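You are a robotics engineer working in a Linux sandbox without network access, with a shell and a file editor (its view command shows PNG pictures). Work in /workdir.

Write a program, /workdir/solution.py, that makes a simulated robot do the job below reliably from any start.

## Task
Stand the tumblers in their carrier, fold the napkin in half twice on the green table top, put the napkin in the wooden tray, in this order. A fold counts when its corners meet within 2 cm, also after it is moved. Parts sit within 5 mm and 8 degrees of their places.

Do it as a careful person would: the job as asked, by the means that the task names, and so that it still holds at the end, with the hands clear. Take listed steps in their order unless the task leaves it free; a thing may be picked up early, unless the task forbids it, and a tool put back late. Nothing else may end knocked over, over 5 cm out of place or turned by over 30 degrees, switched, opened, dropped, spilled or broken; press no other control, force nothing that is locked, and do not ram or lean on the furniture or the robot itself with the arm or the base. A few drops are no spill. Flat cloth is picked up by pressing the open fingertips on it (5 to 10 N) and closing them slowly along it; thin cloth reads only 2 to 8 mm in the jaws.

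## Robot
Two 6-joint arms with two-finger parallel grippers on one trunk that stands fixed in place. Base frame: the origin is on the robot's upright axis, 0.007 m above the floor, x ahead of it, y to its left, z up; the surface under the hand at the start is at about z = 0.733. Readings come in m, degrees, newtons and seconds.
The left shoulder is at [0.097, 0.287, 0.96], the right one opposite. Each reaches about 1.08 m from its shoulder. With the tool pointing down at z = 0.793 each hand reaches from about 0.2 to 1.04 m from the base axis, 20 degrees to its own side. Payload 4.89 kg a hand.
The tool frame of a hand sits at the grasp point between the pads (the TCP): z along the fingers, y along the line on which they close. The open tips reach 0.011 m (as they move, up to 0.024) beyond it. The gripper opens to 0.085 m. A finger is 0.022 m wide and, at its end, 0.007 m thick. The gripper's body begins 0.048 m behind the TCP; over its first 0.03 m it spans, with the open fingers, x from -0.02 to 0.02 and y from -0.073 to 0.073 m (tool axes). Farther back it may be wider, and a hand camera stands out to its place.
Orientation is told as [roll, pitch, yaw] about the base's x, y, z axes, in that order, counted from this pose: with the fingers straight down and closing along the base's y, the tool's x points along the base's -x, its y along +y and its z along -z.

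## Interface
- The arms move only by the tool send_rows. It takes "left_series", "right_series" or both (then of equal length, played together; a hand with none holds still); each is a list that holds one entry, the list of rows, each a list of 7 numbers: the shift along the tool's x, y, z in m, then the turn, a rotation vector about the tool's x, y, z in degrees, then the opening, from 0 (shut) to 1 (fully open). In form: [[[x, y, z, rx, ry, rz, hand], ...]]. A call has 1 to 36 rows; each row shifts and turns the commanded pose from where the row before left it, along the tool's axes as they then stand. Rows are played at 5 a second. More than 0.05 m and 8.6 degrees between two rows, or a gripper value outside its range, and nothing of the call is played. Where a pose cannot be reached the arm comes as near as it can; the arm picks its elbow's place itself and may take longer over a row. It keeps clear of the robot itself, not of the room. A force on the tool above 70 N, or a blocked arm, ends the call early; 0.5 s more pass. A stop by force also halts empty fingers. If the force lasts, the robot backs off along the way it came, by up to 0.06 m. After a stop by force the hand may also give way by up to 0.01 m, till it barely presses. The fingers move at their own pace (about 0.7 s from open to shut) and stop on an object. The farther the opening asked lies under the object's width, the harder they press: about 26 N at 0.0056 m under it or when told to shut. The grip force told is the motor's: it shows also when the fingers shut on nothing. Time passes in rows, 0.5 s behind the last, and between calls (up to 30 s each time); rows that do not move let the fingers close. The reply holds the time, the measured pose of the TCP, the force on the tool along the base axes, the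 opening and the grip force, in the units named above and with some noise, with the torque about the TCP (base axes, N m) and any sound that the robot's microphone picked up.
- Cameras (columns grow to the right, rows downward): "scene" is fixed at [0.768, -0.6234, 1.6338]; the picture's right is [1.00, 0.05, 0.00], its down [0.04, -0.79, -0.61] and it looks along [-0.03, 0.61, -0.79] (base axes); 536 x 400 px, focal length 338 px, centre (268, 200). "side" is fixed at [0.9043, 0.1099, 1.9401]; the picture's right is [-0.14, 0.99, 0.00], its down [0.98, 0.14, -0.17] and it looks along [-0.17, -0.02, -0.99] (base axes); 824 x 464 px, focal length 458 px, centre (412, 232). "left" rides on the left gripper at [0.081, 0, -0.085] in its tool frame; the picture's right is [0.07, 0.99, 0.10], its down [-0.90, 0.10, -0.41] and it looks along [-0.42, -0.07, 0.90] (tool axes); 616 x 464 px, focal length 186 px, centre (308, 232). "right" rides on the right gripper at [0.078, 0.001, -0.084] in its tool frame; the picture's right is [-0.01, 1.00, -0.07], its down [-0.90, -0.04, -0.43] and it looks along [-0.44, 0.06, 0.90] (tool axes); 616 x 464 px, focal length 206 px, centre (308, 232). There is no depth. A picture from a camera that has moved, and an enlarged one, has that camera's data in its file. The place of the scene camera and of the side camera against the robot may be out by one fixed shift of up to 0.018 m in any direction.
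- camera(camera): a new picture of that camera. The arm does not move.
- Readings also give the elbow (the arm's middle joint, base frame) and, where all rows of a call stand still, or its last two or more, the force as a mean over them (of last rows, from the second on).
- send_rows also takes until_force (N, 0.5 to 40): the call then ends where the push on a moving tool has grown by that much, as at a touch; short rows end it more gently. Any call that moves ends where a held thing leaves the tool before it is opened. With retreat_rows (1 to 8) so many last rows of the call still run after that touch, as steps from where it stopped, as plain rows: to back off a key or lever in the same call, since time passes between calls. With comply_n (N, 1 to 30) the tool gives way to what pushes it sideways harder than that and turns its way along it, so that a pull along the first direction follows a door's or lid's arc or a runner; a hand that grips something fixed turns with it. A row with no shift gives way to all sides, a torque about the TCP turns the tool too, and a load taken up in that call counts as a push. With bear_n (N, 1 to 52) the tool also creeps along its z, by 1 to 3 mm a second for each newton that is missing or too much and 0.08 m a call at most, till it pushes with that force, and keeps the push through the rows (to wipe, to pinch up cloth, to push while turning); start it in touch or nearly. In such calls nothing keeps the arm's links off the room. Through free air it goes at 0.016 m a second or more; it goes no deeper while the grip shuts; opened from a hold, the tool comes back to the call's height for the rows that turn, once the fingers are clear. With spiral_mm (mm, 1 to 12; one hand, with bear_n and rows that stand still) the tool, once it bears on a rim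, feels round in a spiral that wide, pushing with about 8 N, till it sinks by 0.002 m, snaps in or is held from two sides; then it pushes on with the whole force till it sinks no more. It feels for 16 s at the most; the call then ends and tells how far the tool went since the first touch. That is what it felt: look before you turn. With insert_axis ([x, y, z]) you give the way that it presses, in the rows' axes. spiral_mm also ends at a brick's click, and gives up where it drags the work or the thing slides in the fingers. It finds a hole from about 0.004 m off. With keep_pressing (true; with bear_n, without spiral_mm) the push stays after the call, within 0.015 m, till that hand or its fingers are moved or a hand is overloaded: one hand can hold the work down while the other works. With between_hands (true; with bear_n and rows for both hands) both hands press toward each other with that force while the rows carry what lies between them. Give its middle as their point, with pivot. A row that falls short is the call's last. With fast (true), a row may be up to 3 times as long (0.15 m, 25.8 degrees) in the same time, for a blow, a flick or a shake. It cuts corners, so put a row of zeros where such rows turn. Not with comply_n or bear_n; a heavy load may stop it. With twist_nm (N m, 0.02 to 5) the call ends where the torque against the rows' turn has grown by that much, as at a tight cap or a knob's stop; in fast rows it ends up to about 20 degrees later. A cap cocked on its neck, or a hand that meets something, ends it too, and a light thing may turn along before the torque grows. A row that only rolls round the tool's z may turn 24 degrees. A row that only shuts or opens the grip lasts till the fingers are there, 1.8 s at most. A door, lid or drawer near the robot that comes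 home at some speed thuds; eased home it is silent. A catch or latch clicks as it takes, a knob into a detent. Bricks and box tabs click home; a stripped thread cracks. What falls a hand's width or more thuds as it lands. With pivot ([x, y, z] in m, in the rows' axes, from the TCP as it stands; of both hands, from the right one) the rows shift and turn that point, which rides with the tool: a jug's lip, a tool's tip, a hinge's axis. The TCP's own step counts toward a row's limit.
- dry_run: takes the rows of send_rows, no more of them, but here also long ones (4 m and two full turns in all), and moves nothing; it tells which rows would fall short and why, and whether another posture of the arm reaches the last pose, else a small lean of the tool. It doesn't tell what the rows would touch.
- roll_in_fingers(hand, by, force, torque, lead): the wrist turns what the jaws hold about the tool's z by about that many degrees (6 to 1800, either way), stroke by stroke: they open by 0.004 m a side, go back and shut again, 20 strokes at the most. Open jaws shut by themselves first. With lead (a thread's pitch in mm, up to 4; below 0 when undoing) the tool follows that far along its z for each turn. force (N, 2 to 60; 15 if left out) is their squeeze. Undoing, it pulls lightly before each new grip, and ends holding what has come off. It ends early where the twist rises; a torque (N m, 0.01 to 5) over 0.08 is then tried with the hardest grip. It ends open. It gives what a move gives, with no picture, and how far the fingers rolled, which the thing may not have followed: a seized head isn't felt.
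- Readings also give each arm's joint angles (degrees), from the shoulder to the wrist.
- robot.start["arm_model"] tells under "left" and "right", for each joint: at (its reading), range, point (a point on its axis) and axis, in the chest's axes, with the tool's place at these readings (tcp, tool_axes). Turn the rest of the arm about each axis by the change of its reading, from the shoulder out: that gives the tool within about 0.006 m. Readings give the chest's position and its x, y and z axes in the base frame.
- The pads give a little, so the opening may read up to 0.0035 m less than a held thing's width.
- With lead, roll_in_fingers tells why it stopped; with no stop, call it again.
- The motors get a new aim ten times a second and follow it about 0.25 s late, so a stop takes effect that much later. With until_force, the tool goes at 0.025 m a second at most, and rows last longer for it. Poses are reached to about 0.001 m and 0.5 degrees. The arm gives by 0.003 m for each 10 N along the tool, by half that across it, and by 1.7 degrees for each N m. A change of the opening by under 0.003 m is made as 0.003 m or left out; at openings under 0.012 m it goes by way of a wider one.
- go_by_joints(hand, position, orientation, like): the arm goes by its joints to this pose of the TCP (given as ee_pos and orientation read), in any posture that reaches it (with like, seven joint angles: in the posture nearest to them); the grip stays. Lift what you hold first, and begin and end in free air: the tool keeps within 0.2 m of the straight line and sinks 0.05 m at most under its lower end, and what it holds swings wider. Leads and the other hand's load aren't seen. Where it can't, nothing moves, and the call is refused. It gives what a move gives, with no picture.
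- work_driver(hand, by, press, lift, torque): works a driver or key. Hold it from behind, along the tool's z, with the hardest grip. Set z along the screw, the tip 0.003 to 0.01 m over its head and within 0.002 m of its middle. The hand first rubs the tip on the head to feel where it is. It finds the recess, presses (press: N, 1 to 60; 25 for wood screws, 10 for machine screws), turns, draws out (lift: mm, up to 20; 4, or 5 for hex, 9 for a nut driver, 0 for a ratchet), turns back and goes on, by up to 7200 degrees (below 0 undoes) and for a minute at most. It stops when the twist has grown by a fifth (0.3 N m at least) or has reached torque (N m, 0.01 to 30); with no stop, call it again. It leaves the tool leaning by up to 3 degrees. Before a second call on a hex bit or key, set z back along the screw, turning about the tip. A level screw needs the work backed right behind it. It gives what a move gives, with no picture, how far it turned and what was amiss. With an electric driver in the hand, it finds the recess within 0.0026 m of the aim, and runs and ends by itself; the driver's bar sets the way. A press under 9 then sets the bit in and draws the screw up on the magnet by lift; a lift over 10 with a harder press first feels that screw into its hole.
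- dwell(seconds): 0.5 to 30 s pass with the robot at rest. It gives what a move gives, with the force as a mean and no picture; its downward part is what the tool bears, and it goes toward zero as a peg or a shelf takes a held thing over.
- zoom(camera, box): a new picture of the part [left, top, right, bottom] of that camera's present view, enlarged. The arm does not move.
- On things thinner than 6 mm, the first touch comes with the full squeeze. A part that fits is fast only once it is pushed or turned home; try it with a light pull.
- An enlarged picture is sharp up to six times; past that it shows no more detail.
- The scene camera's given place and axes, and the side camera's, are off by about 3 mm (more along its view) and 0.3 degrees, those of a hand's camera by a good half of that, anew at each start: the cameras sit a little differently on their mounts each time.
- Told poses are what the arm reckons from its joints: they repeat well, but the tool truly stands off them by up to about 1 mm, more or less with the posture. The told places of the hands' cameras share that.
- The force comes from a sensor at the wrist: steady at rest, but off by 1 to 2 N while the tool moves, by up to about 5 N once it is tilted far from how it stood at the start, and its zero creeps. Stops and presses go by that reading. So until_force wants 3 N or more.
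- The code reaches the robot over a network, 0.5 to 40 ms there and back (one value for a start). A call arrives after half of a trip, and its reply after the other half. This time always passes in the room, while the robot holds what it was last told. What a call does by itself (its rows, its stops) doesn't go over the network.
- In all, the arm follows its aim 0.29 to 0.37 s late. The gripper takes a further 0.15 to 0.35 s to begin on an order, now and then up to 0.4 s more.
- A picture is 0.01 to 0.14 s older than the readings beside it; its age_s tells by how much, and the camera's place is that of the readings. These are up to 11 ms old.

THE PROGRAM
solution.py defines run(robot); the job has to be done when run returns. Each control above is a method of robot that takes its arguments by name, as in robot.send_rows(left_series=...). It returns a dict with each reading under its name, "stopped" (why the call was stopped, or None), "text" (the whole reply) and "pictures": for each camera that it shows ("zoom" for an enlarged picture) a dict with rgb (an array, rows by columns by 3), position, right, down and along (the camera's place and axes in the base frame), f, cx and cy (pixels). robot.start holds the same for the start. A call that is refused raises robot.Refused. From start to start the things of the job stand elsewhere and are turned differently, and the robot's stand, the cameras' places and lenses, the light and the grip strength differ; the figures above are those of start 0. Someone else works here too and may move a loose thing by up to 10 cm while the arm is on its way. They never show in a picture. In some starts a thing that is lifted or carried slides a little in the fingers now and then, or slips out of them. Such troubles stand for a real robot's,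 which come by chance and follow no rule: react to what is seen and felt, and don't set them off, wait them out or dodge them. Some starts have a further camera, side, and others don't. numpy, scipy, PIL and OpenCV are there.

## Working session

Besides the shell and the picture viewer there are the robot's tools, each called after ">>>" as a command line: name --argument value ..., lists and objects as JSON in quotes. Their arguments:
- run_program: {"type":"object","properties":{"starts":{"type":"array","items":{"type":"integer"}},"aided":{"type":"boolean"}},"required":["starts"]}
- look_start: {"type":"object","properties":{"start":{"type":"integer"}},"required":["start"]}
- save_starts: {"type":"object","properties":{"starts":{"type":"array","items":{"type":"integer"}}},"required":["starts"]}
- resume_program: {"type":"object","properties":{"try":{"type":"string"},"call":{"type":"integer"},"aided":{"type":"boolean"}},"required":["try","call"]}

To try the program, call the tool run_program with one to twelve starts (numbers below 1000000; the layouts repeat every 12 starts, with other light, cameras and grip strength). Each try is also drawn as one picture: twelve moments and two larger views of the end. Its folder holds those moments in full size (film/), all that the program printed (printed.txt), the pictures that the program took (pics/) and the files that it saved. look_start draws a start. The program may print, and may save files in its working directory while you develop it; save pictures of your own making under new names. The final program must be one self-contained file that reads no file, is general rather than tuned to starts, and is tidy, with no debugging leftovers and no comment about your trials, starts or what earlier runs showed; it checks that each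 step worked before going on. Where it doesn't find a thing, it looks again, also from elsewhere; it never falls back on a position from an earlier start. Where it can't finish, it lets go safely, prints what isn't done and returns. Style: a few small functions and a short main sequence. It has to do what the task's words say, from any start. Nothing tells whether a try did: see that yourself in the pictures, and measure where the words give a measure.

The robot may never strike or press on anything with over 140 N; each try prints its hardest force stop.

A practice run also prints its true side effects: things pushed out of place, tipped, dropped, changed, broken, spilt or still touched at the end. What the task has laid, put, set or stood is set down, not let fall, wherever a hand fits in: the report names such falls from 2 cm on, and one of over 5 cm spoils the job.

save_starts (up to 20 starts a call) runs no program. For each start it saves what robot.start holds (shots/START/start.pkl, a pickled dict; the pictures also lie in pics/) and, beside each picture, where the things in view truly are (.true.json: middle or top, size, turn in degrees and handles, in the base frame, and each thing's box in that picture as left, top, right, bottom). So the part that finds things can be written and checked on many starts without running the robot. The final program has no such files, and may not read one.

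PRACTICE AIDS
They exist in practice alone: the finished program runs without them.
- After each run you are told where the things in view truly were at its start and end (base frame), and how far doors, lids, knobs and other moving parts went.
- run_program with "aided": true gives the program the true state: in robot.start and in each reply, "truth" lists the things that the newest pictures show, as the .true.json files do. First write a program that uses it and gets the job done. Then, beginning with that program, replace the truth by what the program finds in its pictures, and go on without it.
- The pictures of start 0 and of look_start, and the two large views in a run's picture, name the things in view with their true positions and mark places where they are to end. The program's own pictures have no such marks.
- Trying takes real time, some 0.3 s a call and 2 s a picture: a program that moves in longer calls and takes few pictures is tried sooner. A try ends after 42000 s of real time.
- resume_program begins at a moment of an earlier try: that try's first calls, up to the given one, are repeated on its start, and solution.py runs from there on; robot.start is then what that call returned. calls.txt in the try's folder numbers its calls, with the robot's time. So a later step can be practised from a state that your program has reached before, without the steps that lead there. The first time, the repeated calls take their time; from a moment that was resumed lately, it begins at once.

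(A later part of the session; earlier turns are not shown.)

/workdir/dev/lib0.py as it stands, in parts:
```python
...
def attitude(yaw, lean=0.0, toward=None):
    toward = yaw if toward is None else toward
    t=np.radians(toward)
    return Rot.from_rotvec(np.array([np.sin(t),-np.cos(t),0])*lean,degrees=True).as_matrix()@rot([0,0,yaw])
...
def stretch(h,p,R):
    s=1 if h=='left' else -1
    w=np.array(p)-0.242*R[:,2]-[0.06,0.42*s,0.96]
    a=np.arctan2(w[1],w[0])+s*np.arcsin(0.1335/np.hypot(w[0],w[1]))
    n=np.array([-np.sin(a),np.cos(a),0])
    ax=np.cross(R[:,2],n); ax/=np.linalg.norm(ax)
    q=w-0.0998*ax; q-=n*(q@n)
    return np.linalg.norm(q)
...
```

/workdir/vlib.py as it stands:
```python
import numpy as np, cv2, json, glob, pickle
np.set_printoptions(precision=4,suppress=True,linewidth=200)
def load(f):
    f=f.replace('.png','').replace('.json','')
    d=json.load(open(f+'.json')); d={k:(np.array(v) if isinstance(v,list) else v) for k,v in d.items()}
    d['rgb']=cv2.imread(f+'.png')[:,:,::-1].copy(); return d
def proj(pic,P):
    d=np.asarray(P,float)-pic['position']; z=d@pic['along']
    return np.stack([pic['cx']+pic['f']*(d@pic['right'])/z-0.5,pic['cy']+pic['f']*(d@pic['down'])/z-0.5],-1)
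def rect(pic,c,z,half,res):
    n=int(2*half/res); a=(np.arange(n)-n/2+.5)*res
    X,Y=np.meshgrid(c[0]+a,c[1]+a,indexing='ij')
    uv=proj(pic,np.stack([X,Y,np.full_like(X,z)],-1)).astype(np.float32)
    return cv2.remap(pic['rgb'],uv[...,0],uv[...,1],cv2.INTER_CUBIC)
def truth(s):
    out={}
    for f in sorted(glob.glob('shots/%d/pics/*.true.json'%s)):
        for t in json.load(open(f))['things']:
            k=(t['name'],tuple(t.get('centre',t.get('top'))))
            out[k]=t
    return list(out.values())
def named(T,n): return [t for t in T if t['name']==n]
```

View /workdir/v/a.png

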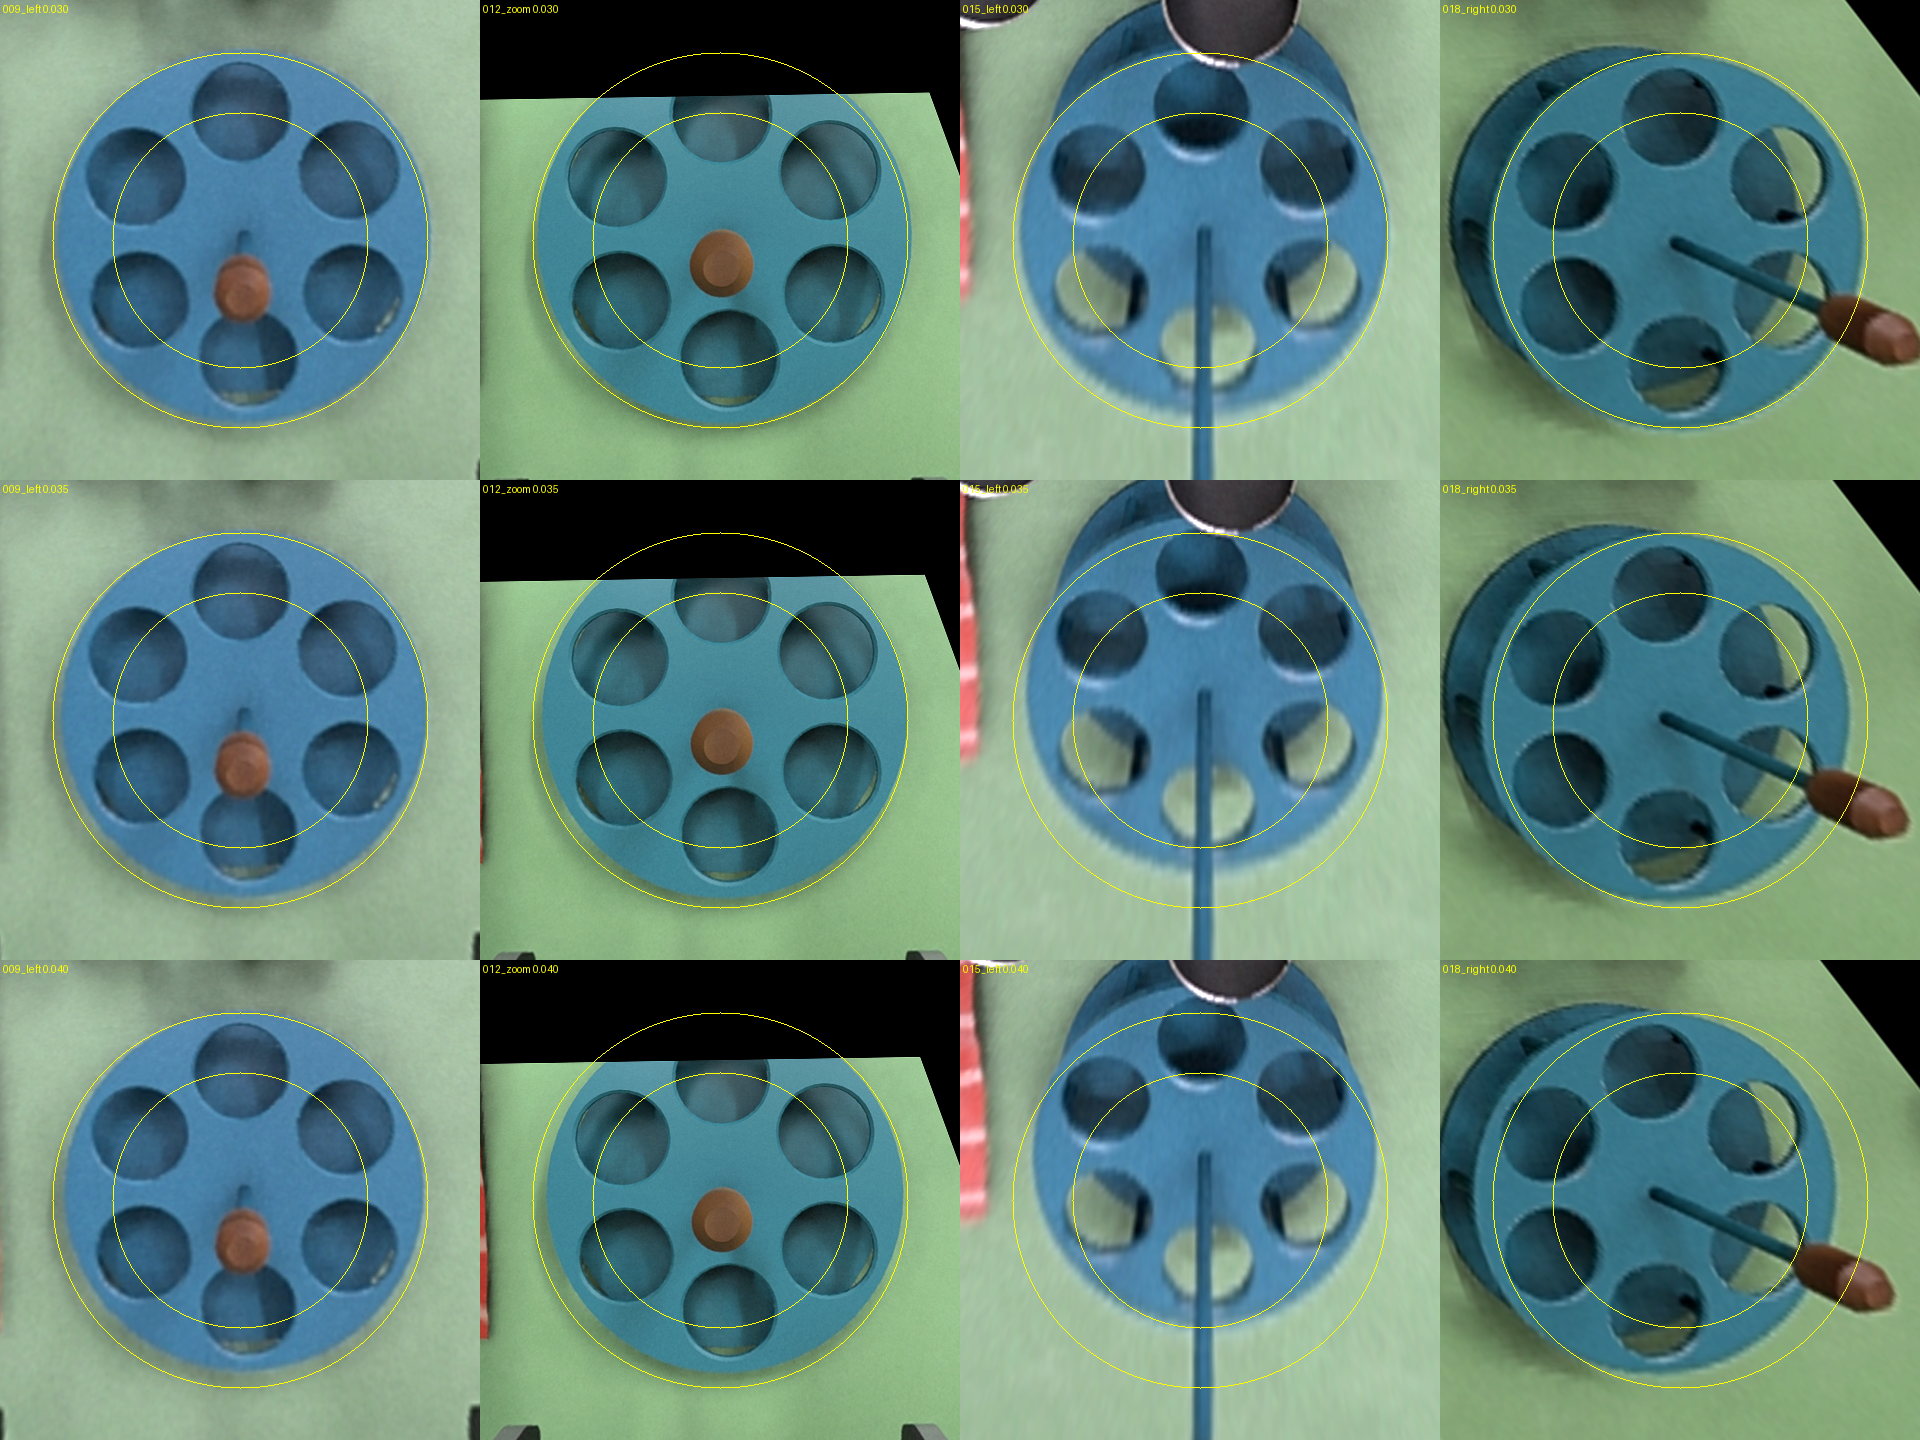

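```bash
cd /workdir
cat > /tmp/r.py <<'EOF'
import sys; sys.path.insert(0,'/workdir')
from vlib import *
import os
os.chdir('/tmp'); exec(open('/workdir/dev/lib0.py').read()); os.chdir('/workdir')
S=sorted(int(x) for x in os.listdir('shots'))
for s in sorted(S,key=lambda s:(s%12,s)):
    T=truth(s); c=named(T,'tumbler carrier')[0]; k=c['size'][0]/0.2; zt=c['foot_top_z'][0]
    out=[]
    for i in range(6):
        a=np.radians(c['yaw']+60*i); p=np.array([c['centre'][0]+.0657*k*np.cos(a),c['centre'][1]+.0657*k*np.sin(a),zt+0.075*k])
        hd=np.degrees(np.arctan2(p[1]-.42,p[0]-.06))
        for lean in range(0,60,2):
            R=attitude(0,lean,hd+8)
            if stretch('left',p-R[:,2]*0.008,R)<0.812: break
        out.append(lean)
    n=named(T,'napkin')[0]; tr=named(T,'wooden tray')[0]; tb=named(T,'green table top')[0]
    print(s,s%12,c['centre'][:2],round(k,2),c['yaw'],sorted(out)[::-1][:4],'nap',n['centre'][:2],'tray',tr['centre'][:2],tr['size'][0],tr['yaw'],'tab',tb['top'],tb['yaw'])
d=pickle.load(open('shots/0/start.pkl','rb')); print(d['arm_model']['left'])
EOF
python3 /tmp/r.py
```

```text
0 0 [0.947, 0.45] 0.96 -45.0 [8, 4, 0, 0] nap [0.823, 0.071] tray [0.808, -0.298] 0.247 -103.0 tab [0.938, 0.091, 0.733] -90.0
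12 0 [0.947, 0.45] 0.96 -45.0 [8, 4, 0, 0] nap [0.823, 0.071] tray [0.808, -0.298] 0.247 -103.0 tab [0.938, 0.091, 0.733] -90.0
24 0 [0.947, 0.45] 0.96 -45.0 [8, 4, 0, 0] nap [0.823, 0.071] tray [0.808, -0.298] 0.247 -103.0 tab [0.938, 0.091, 0.733] -90.0
36 0 [0.947, 0.45] 0.96 -45.0 [8, 4, 0, 0] nap [0.823, 0.071] tray [0.808, -0.298] 0.247 -103.0 tab [0.938, 0.091, 0.733] -90.0
48 0 [0.947, 0.45] 0.96 -45.0 [8, 4, 0, 0] nap [0.823, 0.071] tray [0.808, -0.297] 0.247 -103.0 tab [0.938, 0.091, 0.733] -90.0Traceback (most recent call last):
  File "/tmp/r.py", line 16, in <module>
    n=named(T,'napkin')[0]; tr=named(T,'wooden tray')[0]; tb=named(T,'green table top')[0]
                               ~~~~~~~~~~~~~~~~~~~~~~^^^
IndexError: list index out of range
```

```bash
cd /workdir && sed -i "s/tr=named(T,'wooden tray')\[0\]/tr=(named(T,'wooden tray') or [dict(centre=[0,0],size=[0],yaw=0)])[0]/" /tmp/r.py && python3 /tmp/r.py | awk '!seen[$2]++'
```

```text
0 0 [0.947, 0.45] 0.96 -45.0 [8, 4, 0, 0] nap [0.823, 0.071] tray [0.808, -0.298] 0.247 -103.0 tab [0.938, 0.091, 0.733] -90.0
1 1 [0.914, 0.455] 0.96 -90.0 [0, 0, 0, 0] nap [0.855, 0.113] tray [0, 0] 0 0 tab [0.961, 0.136, 0.748] -84.0
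2 2 [0.897, 0.402] 1.0 96.0 [0, 0, 0, 0] nap [0.817, 0.068] tray [0, 0] 0 0 tab [0.944, 0.088, 0.746] -85.0
3 3 [0.892, 0.333] 0.94 -178.0 [0, 0, 0, 0] nap [0.802, 0.025] tray [0, 0] 0 0 tab [0.925, 0.015, 0.736] -89.0
4 4 [0.889, 0.51] 0.95 -154.0 [0, 0, 0, 0] nap [0.88, 0.135] tray [0.815, -0.228] 0.249 -120.0 tab [0.941, 0.15, 0.736] -86.0
5 5 [0.938, 0.168] 0.94 -67.0 [14, 10, 6, 0] nap [0.791, -0.124] tray [0, 0] 0 0 tab [0.92, -0.137, 0.738] -97.0
6 6 [0.96, 0.389] 1.08 -152.0 [12, 12, 0, 0] nap [0.836, -0.034] tray [0.842, -0.39] 0.257 -90.0 tab [0.935, -0.022, 0.736] -87.0
7 7 [0.942, 0.331] 1.02 148.0 [8, 8, 0, 0] nap [0.855, -0.132] tray [0, 0] 0 0 tab [0.953, -0.121, 0.731] -93.0
8 8 [0.942, 0.376] 0.94 86.0 [6, 6, 0, 0] nap [0.883, 0.004] tray [0, 0] 0 0 tab [1.003, 0.013, 0.736] -86.0
9 9 [0.967, 0.445] 0.95 -25.0 [12, 12, 0, 0] nap [0.815, 0.099] tray [0.809, -0.239] 0.231 -85.0 tab [0.95, 0.106, 0.746] -86.0
10 10 [0.922, 0.419] 0.95 23.0 [2, 0, 0, 0] nap [0.874, 0.071] tray [0, 0] 0 0 tab [0.971, 0.083, 0.746] -89.0
11 11 [0.898, 0.373] 1.01 117.0 [0, 0, 0, 0] nap [0.806, 0.069] tray [0.854, -0.327] 0.245 -100.0 tab [0.925, 0.084, 0.737] -83.0
{'at': [-15.55, -1.22, 0.0, 101.59, 100.36, 90.0, -15.55], 'range': [[-170.0, 170.0], [-95.0, 112.0], [0.0, 0.0], [2.0, 164.0], [-66.0, 273.0], [-170.0, 170.0], [-175.0, 175.0]], 'point': [[0.06, 0.42, 0.0], [0.097, 0.287, 0.0], [0.097, 0.287, 0.0], [0.0532, 0.4108, 0.4249], [0.4247, 0.5142, 0.3543], [0.4587, 0.3918, 0.3543], [0.555, 0.4186, 0.2543]], 'axis': [[0.0, 0.0, -1.0], [-0.268, 0.9634, 0.0], [0.0, 0.0, 0.0], [-0.268, 0.9634, 0.0], [0.268, -0.9634, 0.0], [0.9634, 0.268, -0.0003], [0.0003, 0.0001, 1.0]], 'slides': [False, False, False, False, False, False, False], 'tcp': [0.555, 0.4186, 0.1122], 'tool_axes':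 [[-1.0, 0.0001, 0.0003], [0.0001, 1.0, -0.0001], [-0.0003, -0.0001, -1.0]]}
```

```bash
cd /workdir && mkdir -p src && cat > src/a_motion.py <<'EOF'
"""Stand the tumblers in their carrier, fold the napkin twice and lay it in the tray.

Once the table is found, all places are in its frame: x inward from the near edge,
y along that edge to the left, z up from the top. Metres and degrees throughout.
"""
from collections import namedtuple

import cv2
import numpy as np
from scipy import ndimage, optimize
from scipy.spatial.transform import Rotation

SIDE = {"left": 1, "right": -1}
OPEN = 0.085
UP = np.array([0.0, 0.0, 1.0])
FINGERS_DOWN = np.diag([-1.0, 1.0, -1.0])

Pose = namedtuple("Pose", "tcp axes width")


class Trouble(Exception):
    """A step did not work."""


# ---------------------------------------------------------------- moving

def spin(axis, angle):
    return Rotation.from_euler(axis, angle, degrees=True).as_matrix()


def unit(angle):
    return np.stack([np.cos(np.radians(angle)), np.sin(np.radians(angle))], -1)


def bearing(v):
    return np.degrees(np.arctan2(v[1], v[0]))


def wrap(angle, period=360):
    return (angle + period / 2) % period - period / 2


def at(xy, z):
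    xy = np.asarray(xy, float)
    return np.concatenate([xy, np.full(xy.shape[:-1] + (1,), z)], -1)


def attitude(yaw, lean=0.0):
    """Tool axes: the fingers lean toward the bearing yaw and close across it."""
    return spin("z", yaw) @ spin("y", -lean) @ FINGERS_DOWN


def tip_reach(width):
    """How far the fingertips, which move on an arc, stand out beyond the TCP."""
    return 0.024 - 0.057 + np.sqrt(0.057 ** 2 - (width / 2 - 0.005) ** 2)


def tips(point, axes, width, shut_to=None):
    """The pose with the fingertips at this point (once they have shut to shut_to)."""
    reach = tip_reach(width if shut_to is None else shut_to)
    return Pose(np.asarray(point, float) - axes[:, 2] * reach, axes, width)


def shifted(pose, by):
    return pose._replace(tcp=pose.tcp + by)


def rows_between(a, b, count):
    turn = Rotation.from_matrix(a.axes.T @ b.axes).as_rotvec(degrees=True) / count
    frames = a.axes @ Rotation.from_rotvec(np.outer(range(count), turn), degrees=True).as_matrix()
    step = (b.tcp - a.tcp) / count
    return [[*map(float, step @ f), *map(float, turn), min(float(b.width) / OPEN, 1.0)] for f in frames]


class Rig:
    """The robot, seen from the table's frame."""

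    def __init__(self, robot):
        self.robot, self.reading = robot, robot.start
        self.origin, self.axes = np.zeros(3), np.eye(3)
        self.width = dict.fromkeys(SIDE, OPEN)

    def local(self, point):
        return (np.asarray(point) - self.origin) @ self.axes

    def pose(self, hand):
        axes = self.axes.T @ spin("xyz", self.reading[hand + "_orientation"]) @ FINGERS_DOWN
        return Pose(self.local(self.reading[hand + "_ee_pos"]), axes, self.width[hand])

    def gap(self, hand):
        return self.reading[hand + "_grip_width"]

    def reaches(self, hand, pose):
        """Whether upper arm and forearm span the way from the shoulder to the wrist."""
        wrist = pose.tcp - 0.242 * pose.axes[:, 2] - self.local([0.06, 0.42 * SIDE[hand], 0.96])
        offset = np.degrees(np.arcsin(0.1335 / max(np.hypot(*wrist[:2]), 0.1335)))
        normal = at(unit(bearing(wrist) + SIDE[hand] * offset + 90), 0)
        link = np.cross(pose.axes[:, 2], normal)
        wrist = wrist - 0.1 * link / np.linalg.norm(link)
        return np.linalg.norm(wrist - normal * (wrist @ normal)) < 0.805

    def move(self, *stages, step=0.045, **options):
        """Go through the stages, each a pose for one or both hands, in straight lines."""
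        last = {hand: self.pose(hand) for hand in stages[0]}
        rows = {hand: [] for hand in last}
        for stage in stages:
            count = 1 + int(max(max(
                np.linalg.norm(pose.tcp - last[hand].tcp) / step,
                Rotation.from_matrix(last[hand].axes.T @ pose.axes).magnitude() / np.radians(8),
            ) for hand, pose in stage.items()))
            for hand, pose in stage.items():
                rows[hand] += rows_between(last[hand], pose, count)
            last = stage
        for first in range(0, len(rows[hand]), 36):
            series = {hand + "_series": [part[first:first + 36]] for hand, part in rows.items()}
            self.reading = self.robot.send_rows(**series, **options)
            self.width.update({hand: series[hand + "_series"][0][-1][6] * OPEN for hand in rows})
            if self.reading["stopped"]:
                break
        return all(np.linalg.norm(self.pose(hand).tcp - pose.tcp) < 0.004 for hand, pose in last.items())

    def go(self, *stages, **options):
        """A move that has to arrive."""
        if not self.move(*stages, **options):
            raise Trouble(self.reading["stopped"] or "a hand did not get to its place")

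    def grip(self, hands, width, rows=1, **options):
        self.move(*[{hand: self.pose(hand)._replace(width=width) for hand in hands}] * rows, **options)

    def rise(self, hands, height):
        poses = {hand: self.pose(hand) for hand in hands}
        stage = {hand: shifted(pose, UP * max(height - pose.tcp[2], 0)) for hand, pose in poses.items()}
        if not self.move(stage):
            self.go(stage)

    def look(self, hand):
        shot = self.robot.camera(camera=hand)["pictures"][hand]
        axes = np.array([shot["right"], shot["down"], shot["along"]]) @ self.axes
        return View(shot["rgb"], self.local(shot["position"]), axes, shot["f"], [shot["cx"], shot["cy"]])


EOF
cat > dev/wrap.py <<'EOF'


# ======================= dev wrapper =======================
import pickle, time, traceback, sys
np.set_printoptions(precision=4,suppress=True,linewidth=220)
LOG=open('log.txt','w')
def log(*a): print(*a,file=LOG,flush=True)
class Spy:
    def __init__(s,r): s.r=r; s.start=r.start; s.Refused=r.Refused; s.truth=r.start.get('truth'); s.n=0
    def __getattr__(s,name):
        f=getattr(s.r,name)
        def g(**kw):
            t=time.time(); rep=f(**kw); s.n+=1
            if rep.get('truth'): s.truth=rep['truth']
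            who='/'.join([x.name for x in traceback.extract_stack()[:-1] if x.name not in ('move','go','run','<module>','<listcomp>','<dictcomp>','<lambda>','attempt') and 'solution' in x.filename][-3:])
            if name=='send_rows':
                extra=[l for l in rep['text'].split('\n') if not l.startswith(('time','left_','right_','chest')) and 'joints allow' not in l]
                hs=[h for h in SIDE if h+'_series' in kw]
                log('#%d t%.1f r%.1f'%(s.n,rep['time'],time.time()-t),who,{k:v for k,v in kw.items() if 'series' not in k} or '',*['%s %s F%s w%.4f'%(h[0],RIG[0].local(rep[h+'_ee_pos']),rep[h+'_force'],rep[h+'_grip_width']) for h in hs],('STOP '+str(rep['stopped'])) if rep['stopped'] else '',extra or '')
            return rep
        return g
RIG=[]; VIEWS=[]
_init=Rig.__init__
def _i(s,robot): _init(s,robot); RIG[:]=[s]
Rig.__init__=_i
_look=Rig.look
def true(name):
    rig=RIG[0]; out=[]
    for t in rig.robot.truth or []:
        if t['name']==name:
            t=dict(t)
            for k in ('centre','top','own_corners'):
                if k in t: t[k]=rig.local(t[k])
            if 'yaw' in t: t['yaw']-=bearing(rig.axes[:,0])
            out.append(t)
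    return out
def _l(s,hand,*a,**k):
    v=_look(s,hand,*a,**k); n=s.robot.n
    who=[x.name for x in traceback.extract_stack()[:-1] if x.name[0] not in '<_' and 'solution' in x.filename][-2:]
    VIEWS.append(dict(n=n,hand=hand,who=who,place=v.place,axes=v.axes,f=v.f,centre=v.centre,origin=s.origin.copy(),frame=s.axes.copy(),pose=tuple(s.pose(hand)),gap=s.gap(hand),
        truth={k:true(k) for k in ('napkin','steel tea tumbler','tumbler carrier','wooden tray','green table top')}))
    pickle.dump(VIEWS,open('views.pkl','wb'))
    nap=true('napkin')
    log('#%d LOOK'%n,hand,*who,('NAP '+str((nap[0]['own_corners']*1000).round().astype(int).tolist())) if nap else '')
    return v
Rig.look=_l
_run=run
def run(robot):
    try: _run(Spy(robot))
    except Exception as e:
        log(traceback.format_exc()); print('ERR',repr(e))
EOF
cat > dev/t1.py <<'EOF'
class View:
    def __init__(self,rgb,place,axes,f,centre): self.rgb,self.place,self.axes,self.f,self.centre=rgb,place,axes,f,np.array(centre)
Carrier=namedtuple("Carrier","centre turn size")
RIM_R,RIM_Z,RING,PLATE_Z,SEAT_Z,KNOB_Z=0.028,0.072,0.0657,0.030,0.003,0.119
def holes(c): return c.centre+RING*c.size*unit(c.turn+np.arange(0,360,60))
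def circle(xy,r,z,n=24): return at(xy+r*unit(np.arange(n)*360/n),z)
def obstacles(c,others):
    k=c.size
    pts=[circle(c.centre,0.011*k,z*k,8) for z in (0.095,0.107,KNOB_Z)]
    pts+=[circle(xy,RIM_R*k,(RIM_Z+SEAT_Z)*k) for xy in others]
    return np.concatenate(pts)
def clearance(pose,points):
    w,t=pose.width/2,tip_reach(pose.width)
    boxes=np.array([[[-.011,0,t-.04],[.011,w+.008,t]],[[-.011,0,t-.04],[.011,w+.016,t-.024]],[[-.02,0,-.08],[.02,w+.013,t-.039]],[[-.014,0,-.08],[.014,w+.031,t-.04]],
                    [[-.04,0,-.2],[.04,.07,-.075]],[[0,0,-.13],[.11,.045,-.062]],[[-.075,0,-.2],[0,.04,-.095]]])
    p=(points-pose.tcp)@pose.axes; p[:,1]=abs(p[:,1])
    out=np.maximum(boxes[:,None,0]-p,p-boxes[:,None,1])
    return (np.linalg.norm(np.maximum(out,0),axis=2)+np.minimum(out.max(2),0)).min()
DEPTH=0.018
def grasp(xy,k,yaw,lean,spare,z=0):
    R=attitude(yaw,lean); d=2*RIM_R*k
    return tips(at(xy,RIM_Z*k+z)+R[:,2]*DEPTH,R,d+spare,d)
def best(rig,xy,k,pts,leans,spare,z):
    opts=[]
    for lean in leans:
        for yaw in range(-130,131,10):
            p=grasp(xy,k,yaw,lean,spare,z)
            if rig.reaches('left',p) and rig.reaches('left',shifted(p,UP*0.10)):
                c=min(clearance(shifted(p,UP*u),pts) for u in (0,0.02))
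                opts.append((min(c,0.012)-abs(lean)*1.2e-4-abs(yaw)*1e-5,yaw,lean,c))
    return max(opts)[1:]
def run(robot):
    rig=Rig(robot); h='left'
    tb=true('green table top')[0]; rig.axes=spin('z',tb['yaw']+90); rig.origin=tb['top']-rig.axes[:,0]*0.352
    rig.go({s:Pose(rig.local([0.74,0.32*SIDE[s],1.2]),attitude(0,5),OPEN) for s in SIDE})
    rig.look('right'); rig.look('left')
    def car():
        t=true('tumbler carrier')[0]; return Carrier(t['centre'][:2],t['yaw'],t['size'][0]/0.2)
    for i in range(9):
        try:
            c=car(); k=c.size; T=true('steel tea tumbler')
            log('TUMB',[(t['centre'].round(3).tolist(),t['tilt']) for t in T],c)
            al=[t['centre'][:2] for t in T]
            loose=[t['centre'][:2] for t in T if t['tilt']<10 and np.linalg.norm(t['centre'][:2]-c.centre)>0.1]
            free=[x for x in holes(c) if all(np.linalg.norm(x-a)>0.02 for a in al)]
            if not loose: break
            hole=max(free,key=lambda x:x[0]); hi=np.argmin(np.linalg.norm(holes(c)-hole,axis=1))
            yh,lean,ch=best(rig,hole,k,obstacles(c,al),range(-30,31,5),0.007,SEAT_Z)
            P=[(best(rig,x,k,obstacles(c,[a for a in al if np.linalg.norm(a-x)>0.01]),[lean],0.02,0),x) for x in loose]
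            (yt,_,ct),x=max(P,key=lambda p:min(p[0][2],0.008)-0.01*np.linalg.norm(p[1]-c.centre))
            log('PLAN',x,yt,ct,'hole',hole,yh,lean,ch)
            g=grasp(x,k,yt,lean,0.02)
            rig.go({h:shifted(g,UP*0.12)},{h:shifted(g,UP*0.05)})
            rig.look(h); x2=min([t['centre'][:2] for t in true('steel tea tumbler')],key=lambda a:np.linalg.norm(a-x))
            if np.linalg.norm(x2-x)>0.008: raise Trouble('moved %s'%(x2-x))
            rig.go({h:shifted(g,UP*0.028)}); rig.go({h:g},until_force=6)
            rig.grip([h],2*RIM_R*k-0.012,2)
            if abs(rig.gap(h)-2*RIM_R*k)>0.006: raise Trouble('missed')
            def rel(tag):
                t=min(true('steel tea tumbler'),key=lambda t:np.linalg.norm(t['centre']-rig.pose(h).tcp)); p=rig.pose(h)
                log('REL',tag,(((t['centre']-p.tcp)@p.axes-(at(x,RIM_Z*k/2)-g.tcp)@g.axes)*1000).round(1),t['tilt'],rig.gap(h))
            w=rig.width[h]; g=g._replace(width=w)
            q=grasp(hole,k,yh,lean,0,SEAT_Z)._replace(width=w)
            top=shifted(q,UP*0.14)
            while not rig.reaches(h,top): top=shifted(top,[-0.005,0,0])
            rig.go({h:shifted(g,UP*0.14)},{h:top})
            rig.look(h); rel('high')
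            q=grasp(holes(car())[hi],k,yh,lean,0,SEAT_Z)._replace(width=w)
            rig.go({h:shifted(q,UP*0.09)}); rig.go({h:shifted(q,UP*0.04)},step=0.02); rig.look(h); rel('low')
            rig.move({h:shifted(q,-UP*0.004)},until_force=5,step=0.005)
            log('SEAT',(rig.pose(h).tcp-q.tcp)*1000)
            rig.grip([h],2*RIM_R*k+0.007,2)
            rig.go({h:shifted(rig.pose(h),UP*0.09)},step=0.02)
        except Trouble as e:
            log('TROUBLE',e); print('TROUBLE',i,e); rig.look(h)
            rig.grip([h],0.075); rig.rise([h],0.17)
        rig.go({h:Pose(at([0.26,c.centre[1]],0.3),attitude(0,-5),OPEN)})
        rig.look(h)
EOF
cat src/a_motion.py dev/t1.py dev/wrap.py > solution.py; python3 -c "import ast;ast.parse(open('solution.py').read())"
```

```text
(no output)
```

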